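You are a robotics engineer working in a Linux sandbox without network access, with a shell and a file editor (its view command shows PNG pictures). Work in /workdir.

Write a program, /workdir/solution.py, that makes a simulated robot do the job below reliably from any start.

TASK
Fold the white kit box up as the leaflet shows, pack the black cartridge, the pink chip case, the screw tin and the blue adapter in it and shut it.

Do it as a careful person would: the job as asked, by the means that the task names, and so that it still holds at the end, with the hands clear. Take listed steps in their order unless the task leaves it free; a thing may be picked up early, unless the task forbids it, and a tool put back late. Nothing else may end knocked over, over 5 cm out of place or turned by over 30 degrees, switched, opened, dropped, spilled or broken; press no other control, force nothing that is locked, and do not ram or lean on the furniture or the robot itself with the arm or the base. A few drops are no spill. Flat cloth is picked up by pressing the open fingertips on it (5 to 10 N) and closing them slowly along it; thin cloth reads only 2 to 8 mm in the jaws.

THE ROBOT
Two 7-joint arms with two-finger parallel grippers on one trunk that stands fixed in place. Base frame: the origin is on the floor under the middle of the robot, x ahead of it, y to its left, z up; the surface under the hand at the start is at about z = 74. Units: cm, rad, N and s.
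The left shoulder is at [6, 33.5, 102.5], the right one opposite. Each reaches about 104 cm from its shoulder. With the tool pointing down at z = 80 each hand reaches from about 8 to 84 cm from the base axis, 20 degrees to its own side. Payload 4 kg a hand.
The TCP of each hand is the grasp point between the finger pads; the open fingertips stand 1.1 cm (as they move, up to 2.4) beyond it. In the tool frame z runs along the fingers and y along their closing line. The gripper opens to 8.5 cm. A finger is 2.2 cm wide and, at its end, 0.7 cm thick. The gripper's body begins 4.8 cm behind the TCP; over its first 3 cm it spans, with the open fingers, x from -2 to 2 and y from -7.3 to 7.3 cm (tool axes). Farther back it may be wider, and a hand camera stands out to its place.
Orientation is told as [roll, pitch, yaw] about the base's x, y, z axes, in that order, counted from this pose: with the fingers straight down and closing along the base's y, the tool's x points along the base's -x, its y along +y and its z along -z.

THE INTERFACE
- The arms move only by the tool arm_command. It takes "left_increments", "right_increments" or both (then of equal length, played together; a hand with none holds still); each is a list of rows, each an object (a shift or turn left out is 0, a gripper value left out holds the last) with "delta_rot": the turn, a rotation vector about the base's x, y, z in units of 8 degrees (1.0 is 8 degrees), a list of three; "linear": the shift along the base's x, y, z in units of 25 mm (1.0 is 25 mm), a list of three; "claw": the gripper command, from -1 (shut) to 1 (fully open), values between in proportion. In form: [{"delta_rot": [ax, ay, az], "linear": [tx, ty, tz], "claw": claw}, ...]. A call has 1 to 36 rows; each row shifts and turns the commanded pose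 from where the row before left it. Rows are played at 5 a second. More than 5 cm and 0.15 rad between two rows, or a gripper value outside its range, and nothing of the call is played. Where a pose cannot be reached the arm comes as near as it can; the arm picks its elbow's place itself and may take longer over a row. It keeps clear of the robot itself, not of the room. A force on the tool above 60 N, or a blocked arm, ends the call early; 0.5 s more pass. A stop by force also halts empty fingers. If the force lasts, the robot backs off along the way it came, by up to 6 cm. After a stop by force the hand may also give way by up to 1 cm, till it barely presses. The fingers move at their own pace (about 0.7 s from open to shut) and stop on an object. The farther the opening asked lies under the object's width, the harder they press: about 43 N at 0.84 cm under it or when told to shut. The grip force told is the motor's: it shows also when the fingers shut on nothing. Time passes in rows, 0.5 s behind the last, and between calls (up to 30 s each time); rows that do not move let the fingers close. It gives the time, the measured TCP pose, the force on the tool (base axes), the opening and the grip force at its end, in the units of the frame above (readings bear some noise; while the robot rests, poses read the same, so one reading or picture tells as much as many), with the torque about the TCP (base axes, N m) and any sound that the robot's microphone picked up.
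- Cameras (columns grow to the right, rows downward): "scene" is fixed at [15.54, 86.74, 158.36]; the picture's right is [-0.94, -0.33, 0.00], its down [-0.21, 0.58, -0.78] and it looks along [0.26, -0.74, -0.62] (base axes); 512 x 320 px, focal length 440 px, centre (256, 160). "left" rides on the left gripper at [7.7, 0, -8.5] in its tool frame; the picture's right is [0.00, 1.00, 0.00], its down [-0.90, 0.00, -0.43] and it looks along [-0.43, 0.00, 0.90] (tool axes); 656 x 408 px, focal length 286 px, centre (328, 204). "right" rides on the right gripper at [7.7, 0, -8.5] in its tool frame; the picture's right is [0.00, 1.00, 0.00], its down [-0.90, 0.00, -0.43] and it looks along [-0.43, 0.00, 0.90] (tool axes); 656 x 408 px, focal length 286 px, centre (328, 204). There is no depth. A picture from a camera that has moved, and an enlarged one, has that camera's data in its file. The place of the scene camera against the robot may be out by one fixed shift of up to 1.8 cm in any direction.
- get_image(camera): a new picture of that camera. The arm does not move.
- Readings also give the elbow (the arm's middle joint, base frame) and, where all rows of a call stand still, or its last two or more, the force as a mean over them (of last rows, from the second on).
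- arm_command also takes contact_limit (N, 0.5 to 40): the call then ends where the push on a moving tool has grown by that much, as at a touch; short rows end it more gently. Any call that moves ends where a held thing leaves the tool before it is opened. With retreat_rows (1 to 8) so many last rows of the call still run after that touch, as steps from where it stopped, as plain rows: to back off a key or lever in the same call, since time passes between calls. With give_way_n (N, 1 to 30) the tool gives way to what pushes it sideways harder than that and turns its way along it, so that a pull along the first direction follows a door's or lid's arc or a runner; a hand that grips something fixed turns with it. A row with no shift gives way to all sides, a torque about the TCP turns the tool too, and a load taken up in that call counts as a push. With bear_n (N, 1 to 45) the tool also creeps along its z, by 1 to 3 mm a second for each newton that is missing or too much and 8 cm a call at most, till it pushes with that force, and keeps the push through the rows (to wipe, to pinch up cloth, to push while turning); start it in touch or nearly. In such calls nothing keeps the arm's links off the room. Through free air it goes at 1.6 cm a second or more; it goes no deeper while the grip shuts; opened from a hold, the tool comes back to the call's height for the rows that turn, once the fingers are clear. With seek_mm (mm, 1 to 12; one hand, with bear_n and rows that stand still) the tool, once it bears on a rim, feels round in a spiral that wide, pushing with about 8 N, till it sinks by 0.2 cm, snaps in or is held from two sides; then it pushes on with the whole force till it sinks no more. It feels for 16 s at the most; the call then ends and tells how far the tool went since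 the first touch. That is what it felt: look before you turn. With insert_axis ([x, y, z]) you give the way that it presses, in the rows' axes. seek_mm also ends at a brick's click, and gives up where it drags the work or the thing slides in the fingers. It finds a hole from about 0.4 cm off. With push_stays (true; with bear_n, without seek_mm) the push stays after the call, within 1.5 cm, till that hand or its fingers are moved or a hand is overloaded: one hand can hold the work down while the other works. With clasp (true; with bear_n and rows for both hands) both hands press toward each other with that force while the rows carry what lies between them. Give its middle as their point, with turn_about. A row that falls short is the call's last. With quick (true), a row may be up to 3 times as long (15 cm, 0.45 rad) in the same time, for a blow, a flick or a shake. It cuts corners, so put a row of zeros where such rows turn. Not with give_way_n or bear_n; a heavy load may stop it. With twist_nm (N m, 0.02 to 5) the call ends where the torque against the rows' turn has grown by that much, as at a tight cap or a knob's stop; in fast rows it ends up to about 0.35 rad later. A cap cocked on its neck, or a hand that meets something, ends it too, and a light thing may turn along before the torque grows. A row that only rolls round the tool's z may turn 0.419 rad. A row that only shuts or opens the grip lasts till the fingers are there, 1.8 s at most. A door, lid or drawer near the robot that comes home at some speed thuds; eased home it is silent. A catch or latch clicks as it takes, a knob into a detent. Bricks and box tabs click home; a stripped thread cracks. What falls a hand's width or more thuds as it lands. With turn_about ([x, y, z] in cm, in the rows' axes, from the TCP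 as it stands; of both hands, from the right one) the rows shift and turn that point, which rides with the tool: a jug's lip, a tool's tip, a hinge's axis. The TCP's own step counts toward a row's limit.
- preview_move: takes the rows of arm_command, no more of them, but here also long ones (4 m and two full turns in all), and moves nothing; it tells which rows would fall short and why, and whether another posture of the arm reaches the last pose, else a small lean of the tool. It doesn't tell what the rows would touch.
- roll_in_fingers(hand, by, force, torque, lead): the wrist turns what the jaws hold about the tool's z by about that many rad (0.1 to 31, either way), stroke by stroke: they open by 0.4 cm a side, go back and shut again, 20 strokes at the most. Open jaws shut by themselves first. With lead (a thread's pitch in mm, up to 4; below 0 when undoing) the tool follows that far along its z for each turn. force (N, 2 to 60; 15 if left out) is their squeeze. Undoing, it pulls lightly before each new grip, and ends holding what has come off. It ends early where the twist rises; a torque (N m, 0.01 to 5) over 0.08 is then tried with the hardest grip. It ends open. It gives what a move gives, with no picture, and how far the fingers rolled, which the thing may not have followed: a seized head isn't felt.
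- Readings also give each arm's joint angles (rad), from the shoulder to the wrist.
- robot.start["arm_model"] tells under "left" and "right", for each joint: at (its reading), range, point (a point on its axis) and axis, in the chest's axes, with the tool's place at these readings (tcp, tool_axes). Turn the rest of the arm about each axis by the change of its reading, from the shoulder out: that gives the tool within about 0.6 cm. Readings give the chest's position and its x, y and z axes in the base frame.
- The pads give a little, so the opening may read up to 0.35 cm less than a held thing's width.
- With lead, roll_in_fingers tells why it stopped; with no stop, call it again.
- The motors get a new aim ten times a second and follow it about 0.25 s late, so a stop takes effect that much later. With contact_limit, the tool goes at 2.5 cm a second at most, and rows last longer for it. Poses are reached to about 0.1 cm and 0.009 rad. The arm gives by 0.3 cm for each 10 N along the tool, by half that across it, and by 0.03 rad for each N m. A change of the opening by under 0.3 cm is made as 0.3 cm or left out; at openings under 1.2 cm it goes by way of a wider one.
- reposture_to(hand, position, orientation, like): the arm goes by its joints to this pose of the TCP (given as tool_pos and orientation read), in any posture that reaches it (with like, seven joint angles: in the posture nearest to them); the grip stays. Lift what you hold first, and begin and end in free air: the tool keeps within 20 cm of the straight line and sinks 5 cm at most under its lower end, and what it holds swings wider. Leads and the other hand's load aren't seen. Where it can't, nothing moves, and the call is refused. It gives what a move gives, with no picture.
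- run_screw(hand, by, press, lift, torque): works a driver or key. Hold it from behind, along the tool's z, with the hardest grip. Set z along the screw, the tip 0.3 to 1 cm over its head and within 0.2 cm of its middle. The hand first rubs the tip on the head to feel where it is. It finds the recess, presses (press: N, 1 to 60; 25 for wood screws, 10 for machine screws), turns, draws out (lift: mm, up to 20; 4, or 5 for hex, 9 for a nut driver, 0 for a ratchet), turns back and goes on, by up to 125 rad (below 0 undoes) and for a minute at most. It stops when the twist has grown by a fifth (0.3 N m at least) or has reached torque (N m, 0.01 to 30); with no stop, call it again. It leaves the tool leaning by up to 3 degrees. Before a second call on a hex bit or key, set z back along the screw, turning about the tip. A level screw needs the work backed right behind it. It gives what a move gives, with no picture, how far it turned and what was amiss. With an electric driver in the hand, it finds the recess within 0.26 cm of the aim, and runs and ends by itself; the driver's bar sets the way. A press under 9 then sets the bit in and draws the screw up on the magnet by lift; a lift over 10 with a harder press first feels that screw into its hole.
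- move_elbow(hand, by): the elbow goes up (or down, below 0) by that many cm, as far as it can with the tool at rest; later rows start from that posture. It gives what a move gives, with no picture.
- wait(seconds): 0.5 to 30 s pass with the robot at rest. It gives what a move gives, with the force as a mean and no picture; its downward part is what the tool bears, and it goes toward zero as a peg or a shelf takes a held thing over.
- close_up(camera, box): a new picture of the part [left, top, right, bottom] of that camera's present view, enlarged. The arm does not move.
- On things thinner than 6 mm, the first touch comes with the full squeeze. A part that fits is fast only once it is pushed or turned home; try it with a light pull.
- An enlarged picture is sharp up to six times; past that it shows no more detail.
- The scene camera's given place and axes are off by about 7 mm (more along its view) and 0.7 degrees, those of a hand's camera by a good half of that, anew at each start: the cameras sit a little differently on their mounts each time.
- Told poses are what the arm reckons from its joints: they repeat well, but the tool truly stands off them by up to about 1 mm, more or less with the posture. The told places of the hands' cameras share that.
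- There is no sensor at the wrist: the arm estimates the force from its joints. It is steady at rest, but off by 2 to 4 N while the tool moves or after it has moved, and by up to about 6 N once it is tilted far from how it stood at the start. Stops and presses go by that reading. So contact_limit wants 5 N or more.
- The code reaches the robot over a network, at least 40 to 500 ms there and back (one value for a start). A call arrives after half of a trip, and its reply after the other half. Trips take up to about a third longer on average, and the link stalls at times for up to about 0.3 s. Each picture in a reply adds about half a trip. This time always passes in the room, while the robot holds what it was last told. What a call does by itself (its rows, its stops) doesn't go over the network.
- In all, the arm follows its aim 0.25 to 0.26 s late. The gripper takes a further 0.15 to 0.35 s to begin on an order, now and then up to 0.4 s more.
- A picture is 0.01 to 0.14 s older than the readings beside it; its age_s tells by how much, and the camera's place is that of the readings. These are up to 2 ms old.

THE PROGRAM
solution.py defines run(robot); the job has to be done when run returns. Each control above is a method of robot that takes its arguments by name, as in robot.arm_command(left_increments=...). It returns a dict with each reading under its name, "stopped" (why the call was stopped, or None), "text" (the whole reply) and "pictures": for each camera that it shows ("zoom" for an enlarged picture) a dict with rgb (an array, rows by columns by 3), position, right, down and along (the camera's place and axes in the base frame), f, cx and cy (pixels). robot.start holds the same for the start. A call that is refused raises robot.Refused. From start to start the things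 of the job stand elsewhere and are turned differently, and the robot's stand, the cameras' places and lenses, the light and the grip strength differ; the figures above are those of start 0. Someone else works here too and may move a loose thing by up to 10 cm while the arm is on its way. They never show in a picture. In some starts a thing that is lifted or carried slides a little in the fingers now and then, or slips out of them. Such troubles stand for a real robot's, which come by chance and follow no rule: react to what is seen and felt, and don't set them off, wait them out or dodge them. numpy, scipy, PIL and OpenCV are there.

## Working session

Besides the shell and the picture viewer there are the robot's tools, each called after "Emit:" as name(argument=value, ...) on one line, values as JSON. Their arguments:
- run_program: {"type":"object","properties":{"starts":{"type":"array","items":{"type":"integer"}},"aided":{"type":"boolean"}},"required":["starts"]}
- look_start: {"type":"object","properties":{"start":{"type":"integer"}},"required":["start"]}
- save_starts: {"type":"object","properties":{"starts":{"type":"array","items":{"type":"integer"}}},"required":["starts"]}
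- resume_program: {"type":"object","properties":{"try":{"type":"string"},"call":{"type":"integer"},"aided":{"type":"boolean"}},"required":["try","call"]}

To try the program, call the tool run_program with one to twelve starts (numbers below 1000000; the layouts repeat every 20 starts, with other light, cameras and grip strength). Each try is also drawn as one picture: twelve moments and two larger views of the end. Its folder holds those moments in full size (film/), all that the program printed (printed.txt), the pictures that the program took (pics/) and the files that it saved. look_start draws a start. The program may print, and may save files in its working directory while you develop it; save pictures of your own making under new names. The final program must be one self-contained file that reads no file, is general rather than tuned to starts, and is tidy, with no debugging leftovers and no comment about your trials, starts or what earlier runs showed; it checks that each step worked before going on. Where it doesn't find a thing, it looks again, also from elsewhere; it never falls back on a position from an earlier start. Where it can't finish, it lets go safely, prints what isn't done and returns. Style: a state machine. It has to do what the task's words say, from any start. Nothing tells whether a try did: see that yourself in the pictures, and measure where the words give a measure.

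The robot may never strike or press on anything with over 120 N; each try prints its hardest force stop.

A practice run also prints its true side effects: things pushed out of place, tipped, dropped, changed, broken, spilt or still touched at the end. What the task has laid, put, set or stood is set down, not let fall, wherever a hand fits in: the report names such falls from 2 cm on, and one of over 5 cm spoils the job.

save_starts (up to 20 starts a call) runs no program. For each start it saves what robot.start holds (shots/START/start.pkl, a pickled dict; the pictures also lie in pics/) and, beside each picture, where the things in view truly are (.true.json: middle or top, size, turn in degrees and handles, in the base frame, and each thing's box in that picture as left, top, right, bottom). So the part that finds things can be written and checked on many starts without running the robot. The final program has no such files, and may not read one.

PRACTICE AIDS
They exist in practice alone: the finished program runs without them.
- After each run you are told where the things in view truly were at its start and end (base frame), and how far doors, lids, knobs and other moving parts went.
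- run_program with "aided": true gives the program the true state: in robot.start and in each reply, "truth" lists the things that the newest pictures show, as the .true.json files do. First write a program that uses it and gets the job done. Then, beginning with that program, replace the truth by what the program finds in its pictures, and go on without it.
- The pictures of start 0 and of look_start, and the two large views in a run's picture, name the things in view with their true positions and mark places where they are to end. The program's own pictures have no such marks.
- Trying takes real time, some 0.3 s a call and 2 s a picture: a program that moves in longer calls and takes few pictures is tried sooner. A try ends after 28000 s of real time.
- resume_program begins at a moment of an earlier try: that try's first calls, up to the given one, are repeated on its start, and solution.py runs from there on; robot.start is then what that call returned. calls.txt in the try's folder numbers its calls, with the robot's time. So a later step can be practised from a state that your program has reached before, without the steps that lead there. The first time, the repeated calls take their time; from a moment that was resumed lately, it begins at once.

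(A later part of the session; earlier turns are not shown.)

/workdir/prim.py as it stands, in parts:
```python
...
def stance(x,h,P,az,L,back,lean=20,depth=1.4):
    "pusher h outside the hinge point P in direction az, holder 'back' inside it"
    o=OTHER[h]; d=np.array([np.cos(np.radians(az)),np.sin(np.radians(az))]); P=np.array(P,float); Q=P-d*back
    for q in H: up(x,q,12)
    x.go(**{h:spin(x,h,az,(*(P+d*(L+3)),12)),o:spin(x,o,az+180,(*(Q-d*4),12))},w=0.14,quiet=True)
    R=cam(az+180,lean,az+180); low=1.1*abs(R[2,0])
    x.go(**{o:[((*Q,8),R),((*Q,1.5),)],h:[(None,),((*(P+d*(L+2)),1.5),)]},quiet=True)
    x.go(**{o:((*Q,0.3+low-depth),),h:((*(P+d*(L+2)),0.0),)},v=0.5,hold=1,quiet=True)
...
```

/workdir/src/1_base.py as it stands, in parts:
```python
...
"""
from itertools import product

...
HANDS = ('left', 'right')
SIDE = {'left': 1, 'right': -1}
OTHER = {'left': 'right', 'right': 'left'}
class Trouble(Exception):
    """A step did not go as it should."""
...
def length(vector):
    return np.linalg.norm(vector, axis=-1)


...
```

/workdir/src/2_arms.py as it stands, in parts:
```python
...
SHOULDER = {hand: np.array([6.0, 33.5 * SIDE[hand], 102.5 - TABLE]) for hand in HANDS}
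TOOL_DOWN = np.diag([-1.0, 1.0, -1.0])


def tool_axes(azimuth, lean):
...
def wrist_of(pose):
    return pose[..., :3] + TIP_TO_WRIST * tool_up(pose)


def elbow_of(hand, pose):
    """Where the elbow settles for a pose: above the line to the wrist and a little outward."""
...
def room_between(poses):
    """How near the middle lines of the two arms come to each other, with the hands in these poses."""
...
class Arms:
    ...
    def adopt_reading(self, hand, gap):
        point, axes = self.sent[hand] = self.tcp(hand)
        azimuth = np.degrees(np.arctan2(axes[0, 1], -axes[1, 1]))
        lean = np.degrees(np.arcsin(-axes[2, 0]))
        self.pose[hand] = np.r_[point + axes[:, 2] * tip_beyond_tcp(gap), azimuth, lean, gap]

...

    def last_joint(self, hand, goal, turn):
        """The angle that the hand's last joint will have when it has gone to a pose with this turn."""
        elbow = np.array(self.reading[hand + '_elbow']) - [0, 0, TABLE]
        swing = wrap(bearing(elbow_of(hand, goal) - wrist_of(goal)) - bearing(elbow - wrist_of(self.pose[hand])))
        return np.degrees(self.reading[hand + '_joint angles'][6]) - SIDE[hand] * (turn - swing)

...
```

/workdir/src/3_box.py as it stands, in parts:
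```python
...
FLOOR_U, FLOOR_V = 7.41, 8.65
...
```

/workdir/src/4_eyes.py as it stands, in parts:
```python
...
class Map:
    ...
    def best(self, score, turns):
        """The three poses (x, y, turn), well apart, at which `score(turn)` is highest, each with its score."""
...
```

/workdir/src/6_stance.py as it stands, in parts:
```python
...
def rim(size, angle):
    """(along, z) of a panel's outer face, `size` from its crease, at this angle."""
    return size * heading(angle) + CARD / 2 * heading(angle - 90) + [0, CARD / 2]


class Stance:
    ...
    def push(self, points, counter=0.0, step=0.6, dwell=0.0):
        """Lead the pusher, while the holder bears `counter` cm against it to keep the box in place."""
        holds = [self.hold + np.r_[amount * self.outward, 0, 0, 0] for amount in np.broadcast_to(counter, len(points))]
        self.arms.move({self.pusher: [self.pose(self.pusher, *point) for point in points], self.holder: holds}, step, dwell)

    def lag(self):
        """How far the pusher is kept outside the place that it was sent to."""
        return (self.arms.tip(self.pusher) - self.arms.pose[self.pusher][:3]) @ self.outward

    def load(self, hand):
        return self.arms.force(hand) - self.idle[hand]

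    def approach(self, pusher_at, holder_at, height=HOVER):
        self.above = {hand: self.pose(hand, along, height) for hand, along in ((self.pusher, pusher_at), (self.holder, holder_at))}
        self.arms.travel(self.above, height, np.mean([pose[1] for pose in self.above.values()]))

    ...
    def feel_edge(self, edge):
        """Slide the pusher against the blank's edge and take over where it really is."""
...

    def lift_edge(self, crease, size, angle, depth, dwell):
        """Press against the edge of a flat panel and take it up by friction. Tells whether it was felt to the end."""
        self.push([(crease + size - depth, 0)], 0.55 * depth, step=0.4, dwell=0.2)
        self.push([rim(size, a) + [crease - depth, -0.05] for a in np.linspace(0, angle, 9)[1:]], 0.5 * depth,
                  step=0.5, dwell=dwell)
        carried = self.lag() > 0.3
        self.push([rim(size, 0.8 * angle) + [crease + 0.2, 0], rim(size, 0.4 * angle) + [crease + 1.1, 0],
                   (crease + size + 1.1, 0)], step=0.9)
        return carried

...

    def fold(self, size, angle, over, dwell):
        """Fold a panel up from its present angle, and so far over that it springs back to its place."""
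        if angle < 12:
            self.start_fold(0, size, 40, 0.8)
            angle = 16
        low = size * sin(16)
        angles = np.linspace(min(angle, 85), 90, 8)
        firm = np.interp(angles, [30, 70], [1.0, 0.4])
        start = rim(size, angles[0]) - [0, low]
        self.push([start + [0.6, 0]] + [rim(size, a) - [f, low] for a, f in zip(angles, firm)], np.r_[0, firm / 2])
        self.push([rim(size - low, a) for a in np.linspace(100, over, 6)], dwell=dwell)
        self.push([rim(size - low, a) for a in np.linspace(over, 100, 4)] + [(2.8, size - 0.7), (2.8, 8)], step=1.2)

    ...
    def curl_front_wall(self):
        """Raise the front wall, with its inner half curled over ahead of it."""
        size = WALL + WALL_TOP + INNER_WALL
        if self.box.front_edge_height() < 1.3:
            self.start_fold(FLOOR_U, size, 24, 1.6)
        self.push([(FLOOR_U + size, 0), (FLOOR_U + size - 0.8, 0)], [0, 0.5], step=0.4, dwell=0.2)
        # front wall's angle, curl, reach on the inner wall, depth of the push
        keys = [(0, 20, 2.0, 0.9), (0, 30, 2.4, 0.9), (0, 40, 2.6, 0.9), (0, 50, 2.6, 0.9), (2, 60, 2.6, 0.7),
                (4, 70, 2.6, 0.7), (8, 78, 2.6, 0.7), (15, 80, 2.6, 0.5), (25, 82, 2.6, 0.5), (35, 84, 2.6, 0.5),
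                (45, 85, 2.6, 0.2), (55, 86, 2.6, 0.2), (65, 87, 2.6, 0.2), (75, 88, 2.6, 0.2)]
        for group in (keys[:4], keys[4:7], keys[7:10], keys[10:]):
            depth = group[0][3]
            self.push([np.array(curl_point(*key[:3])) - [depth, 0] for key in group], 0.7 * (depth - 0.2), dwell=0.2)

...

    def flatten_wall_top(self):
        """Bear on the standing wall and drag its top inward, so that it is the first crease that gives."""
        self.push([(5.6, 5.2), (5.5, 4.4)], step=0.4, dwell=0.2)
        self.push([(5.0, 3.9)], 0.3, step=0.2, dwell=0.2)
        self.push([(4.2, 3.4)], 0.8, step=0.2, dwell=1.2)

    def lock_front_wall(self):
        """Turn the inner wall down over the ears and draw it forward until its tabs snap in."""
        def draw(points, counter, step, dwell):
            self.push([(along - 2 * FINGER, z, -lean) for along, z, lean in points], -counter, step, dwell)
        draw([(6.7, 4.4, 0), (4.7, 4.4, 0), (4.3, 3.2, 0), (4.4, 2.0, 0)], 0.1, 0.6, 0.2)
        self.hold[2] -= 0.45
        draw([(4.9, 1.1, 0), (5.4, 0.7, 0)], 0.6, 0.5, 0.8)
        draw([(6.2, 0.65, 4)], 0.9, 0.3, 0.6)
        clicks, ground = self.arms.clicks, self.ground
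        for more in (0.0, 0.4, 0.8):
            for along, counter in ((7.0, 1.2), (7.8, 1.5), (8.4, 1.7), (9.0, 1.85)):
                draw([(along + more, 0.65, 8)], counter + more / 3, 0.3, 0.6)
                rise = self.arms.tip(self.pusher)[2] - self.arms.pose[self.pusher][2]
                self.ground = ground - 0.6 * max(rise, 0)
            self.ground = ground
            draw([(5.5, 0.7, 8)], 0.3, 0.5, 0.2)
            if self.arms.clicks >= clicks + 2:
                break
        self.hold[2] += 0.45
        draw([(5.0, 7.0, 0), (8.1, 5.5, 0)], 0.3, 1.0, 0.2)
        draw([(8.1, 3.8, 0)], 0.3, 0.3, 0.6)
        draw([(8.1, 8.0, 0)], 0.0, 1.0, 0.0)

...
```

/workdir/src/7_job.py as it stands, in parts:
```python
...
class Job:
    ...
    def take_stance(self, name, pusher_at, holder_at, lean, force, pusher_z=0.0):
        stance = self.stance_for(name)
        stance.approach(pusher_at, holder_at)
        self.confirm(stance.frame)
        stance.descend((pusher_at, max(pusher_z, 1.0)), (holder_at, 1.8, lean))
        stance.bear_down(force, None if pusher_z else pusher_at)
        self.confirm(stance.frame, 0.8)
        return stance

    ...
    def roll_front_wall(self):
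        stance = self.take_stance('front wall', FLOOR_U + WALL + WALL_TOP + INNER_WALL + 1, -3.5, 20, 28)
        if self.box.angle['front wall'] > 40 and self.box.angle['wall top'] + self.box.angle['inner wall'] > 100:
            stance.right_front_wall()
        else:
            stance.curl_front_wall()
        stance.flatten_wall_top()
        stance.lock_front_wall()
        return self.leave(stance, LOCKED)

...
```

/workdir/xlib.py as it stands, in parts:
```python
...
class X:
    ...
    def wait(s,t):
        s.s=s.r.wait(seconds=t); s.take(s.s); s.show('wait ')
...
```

Emit:
resume_program(try="053_start26", call=87, aided=true)

```text
start 26: the program ran to its end; ended at 262 s after 40 calls; force stops 0; side effects: none; picture: runs/056_start26/film.png
truly, at the start (base frame, cm): white kit box middle [41.1, 6.1, 74.2], turned 16.0 degrees; black cartridge middle [61.6, 12.4, 74.9], turned 52.0 degrees; white kit box inside top [41.1, 6.3, 74.3], turned 16.0 degrees; pink chip case middle [57.3, 26.7, 75.0], turned 61.0 degrees; screw tin middle [68.5, -22.0, 75.0], turned -26.0 degrees; blue adapter middle [51.4, -30.3, 74.8], turned 10.0 degrees; white kit box inner wall middle [45.1, -7.9, 74.2], turned to 0.0 degrees (shut 90.0, open 0.0); white kit box wall top middle [44.4, -5.5, 74.2], turned to 0.0 degrees (shut 90.0, open 0.0); white kit box front wall middle [43.7, -3.1, 74.2], turned to -0.0 degrees (shut 90.0, open 0.0); white kit box right front ear middle [54.2, -0.4, 74.2], turned to -0.0 degrees (shut 90.0, open 0.0); white kit box back wall middle [38.5, 15.3, 74.2], turned to -0.1 degrees (shut 90.0, open 0.0); white kit box right back ear middle [48.9, 18.2, 74.2], turned to 0.0 degrees (shut 90.0, open 0.0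); white kit box lid middle [36.1, 24.0, 74.1], turned to 0.1 degrees (shut 90.0, open 0.0); white kit box right side middle [51.5, 9.0, 74.2], turned to -0.0 degrees (shut 90.0, open 0.0); white kit box right lid wing middle [45.4, 27.0, 74.1], turned to 0.0 degrees (shut 90.0, open 0.0); white kit box left front ear middle [33.4, -6.3, 74.2], turned to -0.0 degrees (shut 90.0, open 0.0)
truly, at the end (base frame, cm): white kit box middle [41.8, 5.8, 74.1], turned 16.0 degrees; black cartridge middle [61.6, 12.4, 74.9], turned 52.0 degrees; white kit box inside top [41.8, 5.9, 74.3], turned 16.0 degrees; pink chip case middle [57.3, 26.7, 75.0], turned 61.0 degrees; screw tin middle [68.5, -22.0, 75.0], turned -26.0 degrees; white kit box right back ear middle [45.8, 14.5, 76.3], turned to 83.2 degrees (shut 90.0, open 0.0); white kit box left back ear middle [33.8, 11.3, 76.3], turned to 79.7 degrees (shut 90.0, open 0.0); white kit box wall top middle [43.7, -1.1, 78.5], turned to 86.2 degrees (shut 90.0, open 0.0); white kit box back wall middle [39.2, 15.0, 74.2], turned to 0.2 degrees (shut 90.0, open 0.0); white kit box right side middle [50.1, 8.1, 76.3], turned to 89.8 degrees (shut 90.0, open 0.0); white kit box left side middle [33.5, 3.5, 76.3], turned to 89.8 degrees (shut 90.0, open 0.0); white kit box front wall middle [43.8, -1.4, 76.3], turned to 89.3 degrees (shut 90.0, open 0.0); white kit box inner wall middle [43.6, -0.7, 76.4], turned to 92.9 degrees (shut 90.0, open 0.0); white kit box left front ear middle [38.0, -2.6, 76.3], turned to 89.5 degrees (shut 90.0, open 0.0); white kit box right front ear middle [49.4, 0.5, 76.3], turned to 89.5 degrees (shut 90.0, open 0.0); white kit box lid middle [36.8, 23.7, 74.2], turned to -0.3 degrees (shut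 90.0, open 0.0)
truly, parts that move: white kit box inner wall turns from 90 (shut) to 0 (open) degrees: 0 at the start, 0 to 104.1 on the way, 92.9 at the end; white kit box wall top turns from 90 (shut) to 0 (open) degrees: 0 at the start, 0 to 97.7 on the way, 86.2 at the end; white kit box front wall turns from 90 (shut) to 0 (open) degrees: -0 at the start, -0.1 to 91.6 on the way, 89.3 at the end; white kit box right front ear turns from 90 (shut) to 0 (open) degrees: -0 at the start, -0 to 104.3 on the way, 89.5 at the end; white kit box back wall turns from 90 (shut) to 0 (open) degrees: -0.1 at the start, -0.1 to 0.4 on the way, 0.2 at the end; white kit box right back ear turns from 90 (shut) to 0 (open) degrees: 0 at the start, 0 to 83.3 on the way, 83.2 at the end; white kit box lid turns from 90 (shut) to 0 (open) degrees: 0.1 at the start, -0.3 to 0.1 on the way, -0.3 at the end; white kit box right side turns from 90 (shut) to 0 (open) degrees: -0 at the start, -0 to 90.3 on the way, 89.8 at the end
calls 40 clock 261.3
```

```bash
cd /workdir && cut -c1-150 runs/056_start26/log.txt | sed -n '18,60p' | sed -E 's/ (fl|fr)=[0-9]+//g'
```

```text
#18 L[4.5 0.0 0.57|4 1 31] R[-6.5 0.1 5.76|-1 -0 2]  F=85 T=48 I=27
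#19 L[4.5 0.0 0.57|3 1 30] R[-6.4 0.1 5.00|1 1 14]  SL=81 SR=81 F=83 T=51 I=46
#20 L[4.5 0.0 0.56|9 1 32] R[-5.8 0.1 4.80|2 4 22]  SL=84 SR=84 F=90 T=62 I=30
#21 L[4.5 0.0 0.55|15 0 34] R[-5.6 0.1 4.76|-6 9 33]  F=92 T=64 I=26
#22 L[4.4 0.0 0.53|20 1 36] R[-5.6 0.1 4.73|-13 9 33]  T=66
#23 L[4.3 -0.0 0.54|21 1 36] R[-5.2 -0.2 4.68|-14 4 31]  SL=85 SR=85 T=68 I=24
#24 L[4.3 -0.0 0.54|21 1 37] R[-4.1 -0.4 4.37|-4 1 23]  T=62 I=42
#25 L[4.2 0.0 0.59|5 0 30] R[-4.8 0.1 4.26|7 -0 4]  SL=88 SR=88 F=82 T=76 I=40
#26 L[4.2 -0.0 0.60|-0 1 26] R[-3.1 0.1 2.09|2 -2 3]  F=91 T=89 I=43
#27 L[4.2 0.0 0.60|-6 1 37] R[-4.0 0.1 0.85|5 -1 2]  SL=90 SR=90 T=98 I=56
#28 L[4.2 -0.0 0.61|-11 1 34] R[-4.3 0.1 0.80|10 -2 -0]  F=88 I=61
#29 L[4.4 0.0 0.60|-16 -0 32] R[-4.5 0.1 0.92|18 -2 1]  T=96
#30 L[4.8 0.0 0.60|-16 -0 33] R[-4.9 0.1 1.07|22 -0 3]  T=84 I=80
#31 L[4.9 -0.0 0.60|-17 -2 34] R[-5.3 0.1 1.10|24 -2 7]  T=75 I=95
#32 L[5.1 -0.0 0.59|-17 -1 34] R[-5.9 0.1 0.99|23 0 6]  I=104
#33 L[5.1 -0.1 0.56|9 -0 46] R[-4.5 0.1 0.83|0 -2 0]  T=80 I=98   ! ['heard: click, click']
#34 L[5.1 -0.1 0.56|8 -1 35] R[-7.1 0.2 5.41|1 -3 -1] 
#35 L[5.1 -0.1 0.56|7 -1 35] R[-6.9 0.2 4.58|1 4 15]  T=86 I=93
#36 L[5.0 -0.1 0.54|12 0 34] R[-7.1 0.1 7.99|1 -1 0] 
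#37 L[4.5 -0.0 12.05|1 -1 1|j7 -90] R[-7.0 0.1 12.04|1 -3 -1|j7 -99]  box(41.8 5.8 0.1 y106)
#38 L[4.6 0.0 14.97|-1 -0 1|w8.53 0N|j7 -125] R[-18.7 -0.1 14.98|2 -1 0|w8.53 0N|j7 -86] 
   ~look #40 6.6s q0.58 box(41.7 5.9 105.5) SL=90/90 SR=90/90/90/90 F=89/89 T=88/86 I=91/93 sight bl,
== fold a wing left #40 t=261
```

```bash
cd /workdir && for s in 33 39; do grep -E "out of reach" runs/053_start$s/log.txt | cut -c1-420; grep -E '^==' runs/053_start$s/log.txt | cut -c1-60 | tr '\n' ';'; echo; done; python3 - <<'E'
import pickle,numpy as np,sys
sys.path.insert(0,'/workdir')
exec(open('/workdir/src/1_base.py').read()); exec(open('/workdir/src/2_arms.py').read())
for s,c in ((33,109),(39,127)):
    L=pickle.load(open(f'/workdir/runs/053_start{s}/log.pkl','rb'))
    for e in L:
        if e['what']=='arm_command' and c-1<=e['call']<=c:
            P={}
            for h in HANDS:
                ax=Rotation.from_euler('xyz',e[h+'_orientation']).as_matrix()@TOOL_DOWN
                tip=np.array(e[h+'_tool_pos'])-[0,0,74]+ax[:,2]*2.4
                P[h]=np.r_[tip,np.degrees(np.arctan2(ax[0,1],-ax[1,1])),np.degrees(np.arcsin(-ax[2,0])),0]
                print(s,e['call'],h,P[h].round(1),'wrist',wrist_of(P[h]).round(1),'elbow',(np.array(e[h+'_elbow'])-[0,0,74]).round(1),elbow_of(h,P[h]).round(1),np.degrees(e[h+'_joint angles']).round())
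            print('  room',room_between(P))
E
```

```text
#109 L[-4.6 0.4 4.56|-3 -0 3] R[4.4 0.3 0.53|-4 -3 27]  fl=99 fr=98 F=91 T=82 I=6   ! ['left hand out of reach, approached as far as the arm can: row 6 (row 6: the arm would meet the other arm; short by 0.5 cm and 0.0 rad)']
#110 L[-4.6 0.4 5.35|-1 -1 1] R[4.2 0.2 1.76|1 0 0]  fl=90 fr=89 F=85 T=78   ! ['left hand out of reach, approached as far as the arm can: row 1 (row 1: the arm would meet the other arm; short by 1.5 cm and 0.0 rad)']
#111 L[-4.6 0.4 8.87|-1 -2 -1]  SL=83 SR=84 fl=81 fr=81 F=46 T=48 I=1   ! ['left hand out of reach, approached as far as the arm can: row 2 (row 2: the arm would meet the other arm; short by 1.8 cm and 0.0 rad)']
== survey None #0 t=0;== fold a side left #14 t=29;== fold a side right #33 t=78;== fold ears right #52 t=120;== fold ears left #70 t=161;== roll the front wall None #88 t=202;== survey None #109 t=251;== slide the box [46.8 -4.1 -1.8] #126 t=286;== roll the front wall None #137 t=337;== slide the box [ 43.1  10.3 -72.4] #167 t=396;== fold a wing left #178 t=430;== fold a wing right #201 t=483;== fold the flap None #220 t=524;== raise the lid None #240 t=565;== move a part aside black cartridge #260 t=617;== pack a part black cartridge #278 t=652;== pack a part pink chip case #303 t=690;== pack a part screw tin #328 t=726;== pack a part blue adapter #352 t=768;== shut the lid None #376 t=808;
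#127 L[-3.9 -0.1 2.52|0 -1 -0] R[5.9 0.1 0.55|4 -2 29]    ! ['left hand out of reach, approached as far as the arm can: row 3 (row 3: the arm would meet the other arm; short by 0.9 cm and 0.017 rad)']
#128 L[-3.9 -0.1 3.02|-0 0 -2] R[5.0 -0.1 1.86|0 -2 -1]  box(41.6 -12.8 0.1 y5)   ! ['left hand out of reach, approached as far as the arm can: row 1 (row 1: the arm would meet the other arm; short by 2.1 cm and 0.0 rad)']
#129 L[-3.8 -0.1 4.18|0 -0 0]    ! ['left hand out of reach, approached as far as the arm can: row 1 (row 1: the arm would meet the other arm; short by 1.9 cm and 0.0 rad)']
#130 R[5.1 -0.2 20.84|-0 -1 -2|j7 -13]    ! ['right hand out of reach, approached as far as the arm can: row 7 (row 7: the arm would meet the other arm; short by 0.5 cm and 0.0 rad)']
#131 L[-3.9 -0.1 16.18|-0 -1 -1|j7 135]    ! ['left hand out of reach, approached as far as the arm can: row 5 (row 5: the arm would meet the other arm; short by 2.1 cm and 0.0 rad)']
== survey None #0 t=0;== fold a side left #14 t=29;== fold a side right #33 t=77;== slide the box [ 41.5 -12.7   5.6] #52 t=119;== fold ears right #62 t=144;== fold ears left #80 t=184;== roll the front wall None #98 t=224;== survey None #127 t=292;== slide the box [ 41.5 -11.   -1.1] #145 t=325;== roll the front wall None #156 t=369;== slide the box [ 37.1   5.2 -78.7] #196 t=451;== fold a wing left #208 t=486;== fold a wing right #231 t=540;== fold the flap None #250 t=579;== raise the lid None #270 t=619;== pack a part black cartridge #290 t=671;== pack a part pink chip case #316 t=713;== pack a part screw tin #340 t=747;== survey screw tin #344 t=755;== pack a part screw tin #359 t=786;== pack a part blue adapter #384 t=844;== shut the lid None #408 t=881;
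33 108 left [ 43.7  -5.1   4.6 170.2   0.6   0. ] wrist [43.3 -5.  38. ] elbow [40.6 23.6 50.6] [30.2 15.5 57.8] [ 17.  59. -57.  85.  53.  65. 106.]
33 108 right [ 54.3  -6.8   0.5 -10.   19.3   0. ] wrist [65.2 -8.7 32. ] elbow [ 39.9 -17.9  48.3] [ 42.2 -23.4  47.5] [ 25.  62.   7.  60. -17.  76. -24.]
  room 15.165983204373658
33 109 left [ 45.4  -5.4   4.6 170.1   0.3   0. ] wrist [45.2 -5.4 37.9] elbow [34.  17.7 55.9] [31.2 15.3 56.9] [ 30.  50. -26.  82.  25.  54. 127.]
33 109 right [ 54.3  -6.8   0.5 -10.   19.4   0. ] wrist [65.2 -8.7 32. ] elbow [ 39.9 -17.9  48.3] [ 42.2 -23.4  47.5] [ 25.  62.   7.  60. -17.  76. -24.]
  room 13.712525439808228
39 126 left [  37.7  -13.1    0.7 -175.    -8.3    0. ] wrist [ 42.5 -12.6  33.7] elbow [23.3  3.4 52.8] [30.2  9.1 52.8] [ 61.  54.  18.  76. -25.  59. 140.]
39 126 right [ 47.5 -12.    0.5   4.6  18.7   0. ] wrist [ 58.2 -11.1  32.1] elbow [ 36.3 -18.2  53.6] [ 39.5 -25.7  52.8] [ 27.  53.   8.  81. -14.  65.  -8.]
  room 11.323169269289803
39 127 left [  37.8  -13.1    2.5 -175.    -5.9    0. ] wrist [ 41.2 -12.8  35.7] elbow [21.5  3.5 54.1] [29.1  9.5 54.2] [ 63.  52.  21.  77. -25.  59. 140.]
39 127 right [ 47.5 -12.    0.6   4.6  18.7   0. ] wrist [ 58.2 -11.1  32.1] elbow [ 36.3 -18.2  53.6] [ 39.5 -25.7  52.8] [ 27.  53.   8.  81. -14.  65.  -8.]
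  room 11.346009640913406
```

```bash
cd /workdir && cat > v/elb.py <<'E'
import pickle,numpy as np,sys,glob,collections
exec(open('/workdir/src/1_base.py').read()); exec(open('/workdir/src/2_arms.py').read())
def pose(e,h):
    ax=Rotation.from_euler('xyz',e[h+'_orientation']).as_matrix()@TOOL_DOWN
    tip=np.array(e[h+'_tool_pos'])-[0,0,74]+ax[:,2]*2.4
    return np.r_[tip,np.degrees(np.arctan2(ax[0,1],-ax[1,1])),np.degrees(np.arcsin(-ax[2,0])),0]
def swivel(h,P,E):
    a=wrist_of(P)-SHOULDER[h]; a/=length(a); up=np.array([0,0,1.])-a[2]*a; up/=length(up); side=np.cross(up,a)*SIDE[h]
    d=E-SHOULDER[h]; return np.degrees(np.arctan2(d@side,d@up))
def real_room(P,E):
    J={h:(SHOULDER[h],E[h],wrist_of(P[h]),P[h][:3]) for h in HANDS}; r=[]
    for h,(_,el,w,_) in J.items():
        o=J[OTHER[h]]
        for p,(a,b) in product((w,(w+el)/2),zip(o,o[1:])):
            s=np.clip((p-a)@(b-a)/length(b-a)**2,0,1); r.append(length(p-a-s*(b-a)))
    return min(r)
if __name__=='__main__':
  for d in sorted(sum([glob.glob('/workdir/runs/'+g) for g in sys.argv[1:]],[])):
    L=pickle.load(open(d+'/log.pkl','rb')); best={}
    for e in L:
        if e['what']!='arm_command': continue
        P={h:pose(e,h) for h in HANDS}; E={h:np.array(e[h+'_elbow'])-[0,0,74] for h in HANDS}
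        r=real_room(P,E); k=e['state']; meet='meet the other' in e['text']
        if k not in best or r<best[k][0] or (meet and not best[k][4]): best[k]=(r,room_between(P),*[swivel(h,P[h],E[h]) for h in HANDS],meet)
    print(d[-11:],' | '.join(f"{k.split()[0][:2]}-{k.split()[-1][:4]} {v[0]:.1f}/{v[1]:.1f} {v[2]:.0f},{v[3]:.0f}{'!!' if v[4] else ''}" for k,v in best.items() if v[0]<14.5 or v[4]))
E
python3 v/elb.py '046_*' '051_*' '052_*' '053_*'
```

```text
/046_start1 fo-ears 12.4/12.9 -8,56 | ro-wall 14.5/14.7 41,10
046_start12 fo-side 10.3/11.7 0,40 | fo-ears 9.1/10.4 -0,36 | fo-wing 9.5/10.4 6,38
046_start14 fo-ears 13.6/13.6 -28,-3 | ro-wall 10.2/10.2 -0,16 | re-reco 8.5/8.7 -1,15 | sl-box 10.3/9.4 -7,20!! | de-deci 8.9/9.0 -0,16!!
/046_start3 fo-ears 13.3/13.3 -12,-1 | ro-wall 11.3/11.4 13,47 | fo-flap 10.8/11.2 10,54
/046_start4 fo-ears 13.3/13.3 0,-23 | ro-wall 11.8/11.4 19,30 | fo-flap 9.9/10.0 15,37
/046_start5 fo-ears 13.1/13.1 -6,-6 | ro-wall 13.0/12.8 15,36 | fo-flap 8.6/8.7 45,14!! | de-deci 8.8/8.7 92,18!!
/046_start8 fo-ears 13.2/13.2 -10,-6 | ro-wall 11.9/11.7 46,18 | fo-wing 8.1/5.3 40,63!! | de-deci 8.5/5.2 28,83!!
/046_start9 fo-ears 13.3/13.3 -48,-8
/051_start1 fo-ears 12.4/12.9 -8,56 | ro-wall 14.4/14.7 41,10 | fo-wing 12.8/12.8 12,44
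051_start10 fo-ears 13.1/13.3 -7,58 | fo-flap 12.1/12.5 44,12 | sh-lid 14.2/14.5 48,7
051_start11 fo-ears 13.3/13.3 -3,-1 | ro-wall 12.4/11.6 42,23 | fo-flap 12.0/11.9 50,18
051_start14 fo-ears 13.1/13.5 53,-1 | ro-wall 14.5/13.9 25,47 | fo-wing 12.4/13.0 61,4 | sh-lid 14.5/14.5 5,-26
/051_start5 fo-ears 13.1/13.1 -6,-5 | ro-wall 13.0/12.7 16,37 | fo-flap 10.4/11.5 51,1 | sh-lid 14.1/14.5 50,5
/051_start7 sl-box 12.5/12.5 35,30!! | fo-ears 13.3/13.3 -17,2 | ro-wall 11.2/10.1 39,31 | re-reco 12.9/12.9 35,27 | fo-wing 12.6/12.3 43,20
/051_start8 fo-ears 13.1/13.1 -10,-5 | ro-wall 10.9/10.5 46,19 | fo-wing 12.2/12.3 44,13
/051_start9 fo-ears 12.2/13.4 -43,-20 | ro-wall 13.6/14.9 14,1 | fo-flap 10.7/12.5 30,-3 | sh-lid 14.4/14.8 43,5
052_start20 fo-ears 13.2/13.2 -8,-6 | ro-wall 12.8/12.7 37,16 | fo-flap 11.0/11.7 45,8
052_start22 fo-ears 13.2/13.2 -2,-5 | ro-wall 14.4/14.4 14,33 | fo-flap 11.1/11.5 10,40 | sh-lid 14.0/14.3 9,40
053_start26 fo-side 10.1/13.2 -11,27 | fo-ears 9.0/11.5 -11,22
053_start28 fo-ears 13.2/13.2 -11,-1 | ro-wall 11.1/10.4 40,23 | fo-wing 11.9/12.0 43,12
053_start33 su-surv 10.5/13.7 21,-2!! | fo-ears 13.3/13.3 1,-27 | ro-wall 9.5/9.9 7,26 | fo-wing 11.7/12.6 -3,26
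053_start35 fo-ears 13.3/13.3 63,-0 | fo-wing 12.6/13.0 54,1
053_start36 fo-ears 13.4/13.4 -12,-5 | ro-wall 13.0/12.8 38,17 | fo-flap 10.1/11.3 55,-1 | sh-lid 14.2/14.3 50,11
053_start37 fo-ears 13.4/13.4 -16,-9 | ro-wall 12.4/13.0 6,31 | fo-flap 9.4/11.2 44,-6 | sh-lid 14.0/14.6 38,3
053_start38 fo-ears 12.8/13.1 59,3 | fo-wing 12.4/12.8 56,7
053_start39 su-surv 8.6/10.5 -16,-5!! | fo-ears 12.9/13.3 -40,-22 | ro-wall 9.5/11.3 -15,-5!! | fo-wing 12.6/13.3 -1,34
```

```bash
cd /workdir && sed -n '/^#127 /,/^== fold a wing/p' runs/053_start39/log.txt | sed -E 's/ (fl|fr)=[0-9]+//g; s/\|j7 -?[0-9]+//g' | cut -c1-175 | awk 'NR<=3 || /~|==|=[0-9]|click/' | head -48; echo; sed -n '/^== survey None #109/,/^== slide the box \[ 43/p' runs/053_start33/log.txt | sed -E 's/ (fl|fr)=[0-9]+//g; s/\|j7 -?[0-9]+//g' | cut -c1-150 | awk '/~|==|=[0-9]|click/' | head -30
```

```text
#127 L[-3.9 -0.1 2.52|0 -1 -0] R[5.9 0.1 0.55|4 -2 29]    ! ['left hand out of reach, approached as far as the arm can: row 3 (row 3: the arm would meet the other arm; short b
!!  the left hand could not reach its pose
== survey None #127 t=292
   ~survey #145 21.7s q0.63 box(41.5 -13.0 5.9) SL=84/90 SR=94/90/90/90 F=80/89 sight bl,pi,sc,bl,
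== slide the box [ 41.5 -11.   -1.1] #145 t=325
   ~look #148 0.5s q0.46 box(41.6 -13.0 5.5) sight bl,pi,bl,
   ~look #156 0.5s q0.47 box(41.4 -10.9 -1.2) sight bl,pi,sc,bl,
== roll the front wall None #156 t=369
   ~look #159 0.3s q0.54 box(41.4 -11.2 -0.9) sight 
   ~look #164 0.2s q0.34 box(41.8 -11.0 -0.8) sight 
#174 L[4.6 -0.7 0.59|-14 7 35] R[-5.4 -0.4 0.82|4 -3 0]  T=82 box(41.9 -11.3 0.1 y-1)
#179 L[5.2 -1.2 0.55|4 -6 27] R[-4.8 -0.4 0.88|-0 -2 -0]  I=96
#180 L[5.2 -1.2 0.58|-11 -0 32] R[-6.5 -0.5 0.85|5 -2 -0]  T=84
#189 L[5.1 -1.2 0.54|2 -6 27] R[-4.8 -0.6 0.87|-0 -2 -1]  I=94
#191 L[5.0 -1.1 0.54|4 -6 21] R[-7.4 -0.6 4.55|-0 -5 20]  F=91 T=89 I=90
   ~look #196 6.1s q0.54 box(40.1 -10.8 -1.7) SL=90/90 SR=90/90/90 F=89/89 T=88/90 I=91/89 BAD pink 0.47 -0 pink(50.0 10.7 144) sight pi,sc,
== slide the box [ 37.1   5.2 -78.7] #196 t=451
   ~look #199 0.4s q0.65 box(39.9 -10.7 -1.6) sight pi,
   ~look #208 0.3s q0.64 box(37.1 5.1 -78.7) sight 
== fold a wing left #208 t=486

== survey None #109 t=251
#110 L[-4.6 0.4 5.35|-1 -1 1] R[4.2 0.2 1.76|1 0 0]  F=85 T=78   ! ['left hand out of reach, approached as far as the arm can: row 1 (row 1: the arm w
#111 L[-4.6 0.4 8.87|-1 -2 -1]  SL=83 SR=84 F=46 T=48 I=1   ! ['left hand out of reach, approached as far as the arm can: row 2 (row 2: the arm would 
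   ~survey #126 28.0s q0.69 box(49.8 -6.1 -8.8) SR=84/84 F=77/46 T=3/48 sight bl,pi,sc,bl,
== slide the box [46.8 -4.1 -1.8] #126 t=286
   ~look #129 0.5s q0.67 box(49.9 -6.1 -8.6) sight bl,sc,bl,
#132 R[0.0 -8.6 2.49|1 -0 0|w0.29 39N]  SR=90
#134 R[0.1 -8.7 2.48|1 -1 2|w3.82 0N]  SR=84
   ~look #137 0.4s q0.68 box(46.8 -4.0 -1.7) sight bl,sc,bl,
== roll the front wall None #137 t=337
   ~look #140 0.4s q0.72 box(46.7 -4.0 -1.7) sight bl,bl,
   ~look #145 0.2s q0.41 box(46.7 -4.0 -1.6) sight 
#149 L[4.8 -0.2 0.47|-3 4 28] R[-10.3 0.0 5.67|-1 0 2]  SR=82 F=57
#150 L[4.8 -0.2 0.46|-7 5 29] R[-6.5 -0.0 5.70|-1 1 2]  SL=81 F=89 T=58
#151 L[4.9 -0.2 0.46|-6 4 28] R[-6.2 -0.0 5.41|-1 1 6]  F=92 T=61 I=6
#152 L[4.9 -0.3 0.46|-6 5 28] R[-6.0 -0.0 4.64|1 -2 10]  SL=88 SR=88 T=80 I=8
#153 L[4.9 -0.3 0.46|-6 4 28] R[-3.1 0.0 2.30|3 -1 8]  SL=91 SR=91 T=99 I=34
#154 L[4.9 -0.3 0.47|-17 8 39] R[-3.8 -0.0 1.09|8 -1 7]  I=57
#155 L[5.1 -0.4 0.47|-19 8 39] R[-3.9 -0.0 1.05|16 -0 2]  F=88 T=97 I=61
#156 L[5.3 -0.5 0.46|-20 6 37] R[-4.1 -0.1 1.08|25 -0 2]  T=92 I=67
#157 L[5.6 -0.6 0.46|-20 6 36] R[-4.7 -0.1 1.26|28 -2 8]  T=78 I=90
#158 L[5.8 -0.7 0.45|-21 5 35] R[-5.3 -0.1 1.24|27 -2 13]  T=70 I=108
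#159 L[5.9 -0.7 0.45|-21 4 36] R[-5.5 -0.1 1.07|32 -3 10]  T=78 I=102
#160 L[5.9 -0.7 0.42|1 -2 28] R[-4.4 -0.0 0.77|-1 -2 1]  T=80 I=98   ! ['heard: click, click']
#162 L[5.8 -0.7 0.45|3 -3 22] R[-6.9 0.1 4.52|-1 -4 19]  F=91 T=88 I=91
   ~look #167 6.4s q0.77 box(46.1 -3.7 -2.4) SL=90/90 SR=90/90/90/90 F=89/89 T=88/88 I=91/91 sight bl,bl,
== slide the box [ 43.1  10.3 -72.4] #167 t=396
```

```bash
cd /workdir && sed -n '/^== roll the front wall None #98/,+5p' runs/053_start39/log.txt | cut -c1-150; cat > /tmp/more.py <<'E'
def run(robot):
    def show(tag, r):
        print(tag, [r[h + '_elbow'] for h in HANDS], np.degrees(r['right_joint angles']).round().tolist(), r['clock'], [l[:150] for l in r['text'].split('\n') if l and not l.startswith(('clock', 'left_', 'right_', 'chest', 'stops so', 'truth'))][:2])
    show('0', robot.wait(seconds=0.5))
    for by in (-2, -2, 2, 4, 3, -3):
        try: show(by, robot.move_elbow(hand='right', by=by))
        except robot.Refused as e: print(by, e)
E
cat src/1_base.py /tmp/more.py > solution.py
```

```text
== roll the front wall None #98 t=224
#99 L[-3.1 21.8 12.06|-0 -2 -0|j7 113] R[2.5 -22.9 12.36|-1 -2 -0|j7 12] 
#100 L[-18.4 -0.0 11.86|-1 1 -1|j7 94] R[4.8 0.0 12.23|0 -1 -0|j7 -16] 
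   ~look #102 0.3s q0.69 box(41.7 -12.7 5.0) BAD screw 0.57 0 sight sc,
#103 L[-18.4 -0.0 4.85|-1 -2 1] R[4.7 -0.1 5.59|1 -2 -1] 
#104 L[-18.4 0.0 0.79|0 0 1] R[4.7 -0.0 1.59|1 -1 0] 
```

Emit:
resume_program(try="053_start39", call=102)

```text
start 39: the program ran to its end; ended at 254 s after 7 calls; force stops 0; side effects: none; picture: runs/057_start39/film.png
truly, at the start (base frame, cm): white kit box middle [39.9, -13.1, 74.1], turned -98.0 degrees; black cartridge middle [59.0, 5.6, 74.9], turned -141.0 degrees; white kit box inside top [40.1, -13.1, 74.3], turned -98.0 degrees; pink chip case middle [50.0, 11.2, 75.0], turned 54.0 degrees; screw tin middle [32.8, -34.4, 75.0], turned 178.0 degrees; blue adapter middle [50.9, -36.3, 74.8], turned -17.0 degrees; joystick cover middle [44.5, -53.0, 76.3], turned -88.0 degrees; white kit box right back ear middle [47.8, -25.1, 74.1], turned to 0.0 degrees (shut 90.0, open 0.0); white kit box right lid wing middle [57.2, -25.5, 74.1], turned to 0.0 degrees (shut 90.0, open 0.0); white kit box left side middle [41.5, -2.4, 74.1], turned to 0.0 degrees (shut 90.0, open 0.0); white kit box left front ear middle [31.8, -1.0, 74.1], turned to -0.0 degrees (shut 90.0, open 0.0); white kit box left back ear middle [50.9, -3.8, 74.1], turned to 0.0 degrees (shut 90.0, open 0.0); white kit box right side middle [38.4, -23.8, 74.1], turned to 0.0 degrees (shut 90.0, open 0.0); white kit box front wall middle [30.5, -11.7, 74.1], turned to -0.0 degrees (shut 90.0, open 0.0); white kit box wall top middle [28.0, -11.3, 74.1], turned to -0.0 degrees (shut 90.0, open 0.0); white kit box inner wall middle [25.6, -11.0, 74.1], turned to 0.0 degrees (shut 90.0, open 0.0)
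truly, at the end (base frame, cm): white kit box middle [41.7, -12.7, 74.1], turned -85.0 degrees; black cartridge middle [59.0, 5.6, 74.9], turned -141.0 degrees; white kit box inside top [41.9, -12.7, 74.3], turned -85.0 degrees; pink chip case middle [50.0, 11.2, 75.0], turned 54.0 degrees; screw tin middle [32.8, -34.4, 75.0], turned 178.0 degrees; blue adapter middle [50.9, -36.3, 74.8], turned -17.0 degrees; white kit box right back ear middle [49.7, -18.8, 76.7], turned to 80.6 degrees (shut 90.0, open 0.0); white kit box left back ear middle [48.5, -5.5, 76.7], turned to 82.1 degrees (shut 90.0, open 0.0); white kit box inner wall middle [27.2, -14.0, 74.2], turned to -0.0 degrees (shut 90.0, open 0.0); white kit box back wall middle [51.2, -11.9, 74.2], turned to 0.0 degrees (shut 90.0, open 0.0); white kit box wall top middle [29.7, -13.7, 74.2], turned to -0.0 degrees (shut 90.0, open 0.0); white kit box right side middle [42.5, -21.8, 76.3], turned to 78.5 degrees (shut 90.0, open 0.0); white kit box left side middle [40.9, -3.7, 76.3], turned to 80.1 degrees (shut 90.0, open 0.0); white kit box front wall middle [32.2, -13.5, 74.2], turned to 0.1 degrees (shut 90.0, open 0.0); white kit box right front ear middle [34.8, -19.8, 76.8], turned to 80.9 degrees (shut 90.0, open 0.0); white kit box left front ear middle [33.7, -7.0, 76.7], turned to 81.5 degrees (shut 90.0, open 0.0)
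truly, parts that move: white kit box right back ear turns from 90 (shut) to 0 (open) degrees: 0 at the start, -23.5 to 144.9 on the way, 80.6 at the end; white kit box right lid wing turns from 90 (shut) to 0 (open) degrees: 0 at the start, 0 to 0 on the way, -0 at the end; white kit box left side turns from 90 (shut) to 0 (open) degrees: 0 at the start, 0 to 146.7 on the way, 80.1 at the end; white kit box left front ear turns from 90 (shut) to 0 (open) degrees: -0 at the start, -28.1 to 146.4 on the way, 81.5 at the end; white kit box left back ear turns from 90 (shut) to 0 (open) degrees: 0 at the start, -28 to 147.7 on the way, 82.1 at the end; white kit box right side turns from 90 (shut) to 0 (open) degrees: 0 at the start, 0 to 144.5 on the way, 78.5 at the end; white kit box front wall turns from 90 (shut) to 0 (open) degrees: -0 at the start, -0 to 0.1 on the way, 0.1 at the end; white kit box wall top turns from 90 (shut) to 0 (open) degrees: -0 at the start, -0 to -0 on the way, -0 at the end
0 [[19.61, 11.93, 136.3], [23.38, -21.59, 139.0]] [35.0, 30.0, 11.0, 99.0, -7.0, 52.0, -16.0] 242.0 []
-2 [[19.61, 11.93, 136.3], [20.6, -14.79, 137.51]] [53.0, 33.0, 39.0, 100.0, -25.0, 56.0, 1.0] 243.9 []
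-2 [[19.49, 11.89, 136.31], [32.0, -35.4, 135.5]] [-4.0, 39.0, -49.0, 98.0, 34.0, 59.0, -52.0] 247.7 []
2 [[19.6, 11.9, 136.29], [29.79, -32.5, 137.19]] [3.0, 35.0, -37.0, 98.0, 25.0, 55.0, -45.0] 249.1 []
4 [[19.6, 11.9, 136.29], [26.3, -27.0, 138.8]] [18.0, 30.0, -13.0, 99.0, 8.0, 52.0, -30.0] 250.8 ['right hand out of reach, approached as far as the arm can: row 1']
3 [[19.6, 11.9, 136.29], [26.3, -27.0, 138.8]] [18.0, 30.0, -13.0, 99.0, 8.0, 52.0, -30.0] 251.8 ['right hand out of reach, approached as far as the arm can: row 1']
-3 [[19.5, 11.91, 136.29], [31.4, -34.6, 136.0]] [-2.0, 38.0, -45.0, 98.0, 31.0, 58.0, -50.0] 253.9 []
```

```bash
cd /workdir && python3 - <<'E'
p='/workdir/src/6_stance.py'; s=open(p).read()
old=s[s.index("    def lift_edge("):s.index("    def fold(self")]
new='''    def lift_edge(self, crease, size, angle, depths, dwell):
        """Press against the edge of a flat panel and take it up by friction. Tells whether it was felt to the end.

        `depths` say how far the pusher is sent past the edge: on the table, and once the edge is up.
        """
        self.push([(crease + size - depths[0], 0)], 0.55 * depths[0], step=0.4, dwell=0.2)
        angles = np.linspace(0, angle, 9)[1:]
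        depths = np.interp(angles, [3, 12], depths)
        self.push([rim(size, a) + [crease - depth, -0.05] for a, depth in zip(angles, depths)], 0.5 * depths, step=0.5, dwell=dwell)
        carried = self.lag() > 0.2
        self.push([rim(size, 0.8 * angle) + [crease + 0.2, 0], rim(size, 0.4 * angle) + [crease + 1.1, 0],
                   (crease + size + 1.1, 0)], step=0.9)
        return carried

    def start_fold(self, crease, size, angle, dwell, eased=None):
        """Get a flat panel off the table, pressing harder each time that its edge slips."""
        self.feel_edge(crease + size)
        if not any(self.lift_edge(crease, size, angle, (depth, eased or depth), dwell) for depth in (1.5, 1.75, 2.0)):
            raise Trouble('the edge of the blank slips off the finger')

'''
s=s.replace(old,new)
s=s.replace("self.start_fold(FLOOR_U, size, 24, 1.6)","self.start_fold(FLOOR_U, size, 24, 1.6, eased=1.1)")
old=s[s.index("    def flatten_wall_top"):s.index("    def lock_front_wall")]
s=s.replace(old,'')
s=s.replace('''        draw([(6.7, 4.4, 0), (4.7, 4.4, 0)''','''        self.push([(5.0, 5.2)], step=0.5)
        draw([(7.2, 4.3, 0)], 0, 0.5, 0.4)
        draw([(7.2, 4.45, 0), (4.7, 4.4, 0)''')
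open(p,'w').write(s)
p='/workdir/src/7_job.py'; s=open(p).read()
s=s.replace('''        stance.flatten_wall_top()\n''','')
s=s.replace('''        stance.approach(pusher_at, holder_at)
        self.confirm''','''        stance.approach(pusher_at, holder_at)
        if name == 'front wall':
            self.arms.swing_elbow_out(stance.holder)
        self.confirm''')
open(p,'w').write(s)
p='/workdir/src/2_arms.py'; s=open(p).read()
s=s.replace('''    def last_joint(self''','''    def swing_elbow_out(self, hand):
        """Take an elbow that points inward out of the other arm's way, with the hand staying where it is."""
        joints = np.array(self.reading[hand + '_joint angles'])
        if joints[2] > -0.25:
            like = joints + (joints[2] + 0.6) * ELBOW_SWING
            with suppress(self.robot.Refused):
                self.reading = self.robot.reposture_to(hand=hand, position=self.reading[hand + '_tool_pos'],
                                                       orientation=self.reading[hand + '_orientation'], like=like.tolist())
                self.adopt_reading(hand, self.pose[hand][5])

    def last_joint(self''')
s=s.replace('''TOOL_DOWN = np.diag([-1.0, 1.0, -1.0])
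''','''TOOL_DOWN = np.diag([-1.0, 1.0, -1.0])
ELBOW_SWING = np.array([-0.55, 0, -1, 0, 0.75, 0, -0.6])    # how the joints turn as an elbow swings outward
''')
open(p,'w').write(s)
p='/workdir/src/1_base.py'; s=open(p).read()
s=s.replace("from itertools import product","from contextlib import suppress\nfrom itertools import product")
open(p,'w').write(s)
E
cat > /tmp/more.py <<'E'
STOP = lambda job, name: name not in ('decide', 'survey', 'roll the front wall') or job.tried['roll the front wall'] > 1
E
python3 v/res.py 053_start26 87 /tmp/more.py; grep -E '^#1[0-7] ' runs/056_start26/log.txt | cut -c1-120; sed -n '/^== fold the flap/,/^!!/p' runs/053_start36/log.txt | cut -c1-130 | head -24
```

```text
#10 L[4.5 0.0 0.55|10 1 34] R[-17.7 0.0 -0.01|-11 -1 4] 
#11 L[4.5 0.0 0.54|16 2 37] R[-17.7 0.0 -0.00|-19 1 5] 
#12 L[4.5 0.0 0.54|16 3 36] R[-15.9 0.1 3.73|-7 -1 2]  T=27 I=29
#13 L[4.5 0.0 0.57|4 1 31] R[-18.8 0.1 -0.02|1 -1 1]  T=11 I=11
#14 L[4.5 0.0 0.55|12 2 34] R[-17.4 0.1 -0.02|-8 1 3] 
#15 L[4.5 0.0 0.55|12 2 34] R[-15.6 0.1 2.43|-7 -0 2]  F=3 T=28 I=29
#16 L[4.5 0.0 0.55|10 2 34] R[-13.2 0.1 3.82|-3 -2 2]  F=12 T=48 I=33
#17 L[4.5 0.0 0.57|7 1 32] R[-10.6 0.1 5.62|-3 -1 2]  F=43 T=52 I=31
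== fold the flap None #179 t=376
#180 L[8.2 17.3 12.27|-0 -0 1|j7 139] R[26.1 -22.9 12.30|-1 -1 -0|j7 -35] 
#181 L[15.9 0.1 12.05|0 -1 1|j7 145] R[31.0 0.0 12.14|-1 -2 -1|j7 -44] 
   ~look #183 0.3s q0.67 box(41.3 0.3 -24.1) sight bl,
#184 L[16.1 0.2 5.53|-1 -1 0] R[31.0 -0.0 5.15|-1 1 0] 
#185 L[16.0 0.2 1.51|-2 -1 -0] R[31.0 -0.0 1.18|-1 1 -0] 
#186 L[16.0 0.1 0.66|-7 2 19] R[31.0 0.0 -0.04|1 2 2] 
   ~look #188 0.2s q0.61 box(41.3 0.4 -24.2) sight 
#189 L[16.2 -0.0 0.67|-12 1 26] R[30.2 -0.0 0.38|9 3 -2]  fp=4
#190 L[16.7 -0.1 0.66|-14 0 26] R[30.1 -0.2 0.68|17 4 -1]  fp=8
#191 L[16.7 -0.1 0.67|-10 -1 25] R[27.9 -0.0 2.39|0 1 -2]  fp=0
#192 L[16.7 -0.1 0.69|3 -1 19] R[31.3 -0.1 0.14|1 0 0] 
#193 L[16.7 -0.1 0.67|-14 -0 25] R[30.1 -0.1 0.81|21 3 -0]  fp=10
#194 L[16.9 -0.2 0.65|-11 -1 23] R[27.6 -0.0 2.32|0 -1 -2]  fp=0
#195 L[16.8 -0.1 0.71|5 -4 18] R[31.2 -0.1 0.05|0 0 -1] 
#196 L[16.9 -0.2 0.66|-12 0 26] R[30.0 -0.3 0.79|24 2 -2]  fp=11
#197 L[17.0 -0.3 0.66|-9 -0 23] R[27.4 -0.1 2.33|1 0 -1]  fp=8
#198 L[16.9 -0.2 0.72|8 -3 16] R[31.2 -0.1 0.05|-0 -1 0]  box(41.3 0.4 0.1 y-25)
!!  the edge of the blank slips off the finger
== fold the flap None #212 t=444
#213 L[16.0 -0.1 12.00|-1 -1 0|j7 143] R[31.1 0.2 12.10|-0 -1 -1|j7 -41] 
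   ~look #215 0.3s q0.66 box(41.0 0.6 -24.7) sight bl,
#216 L[16.1 -0.0 5.46|-1 -3 0] R[31.1 0.1 5.10|-1 -1 -0] 
#217 L[16.1 -0.1 1.40|1 -3 1] R[31.1 0.1 1.02|0 -1 0] 
```

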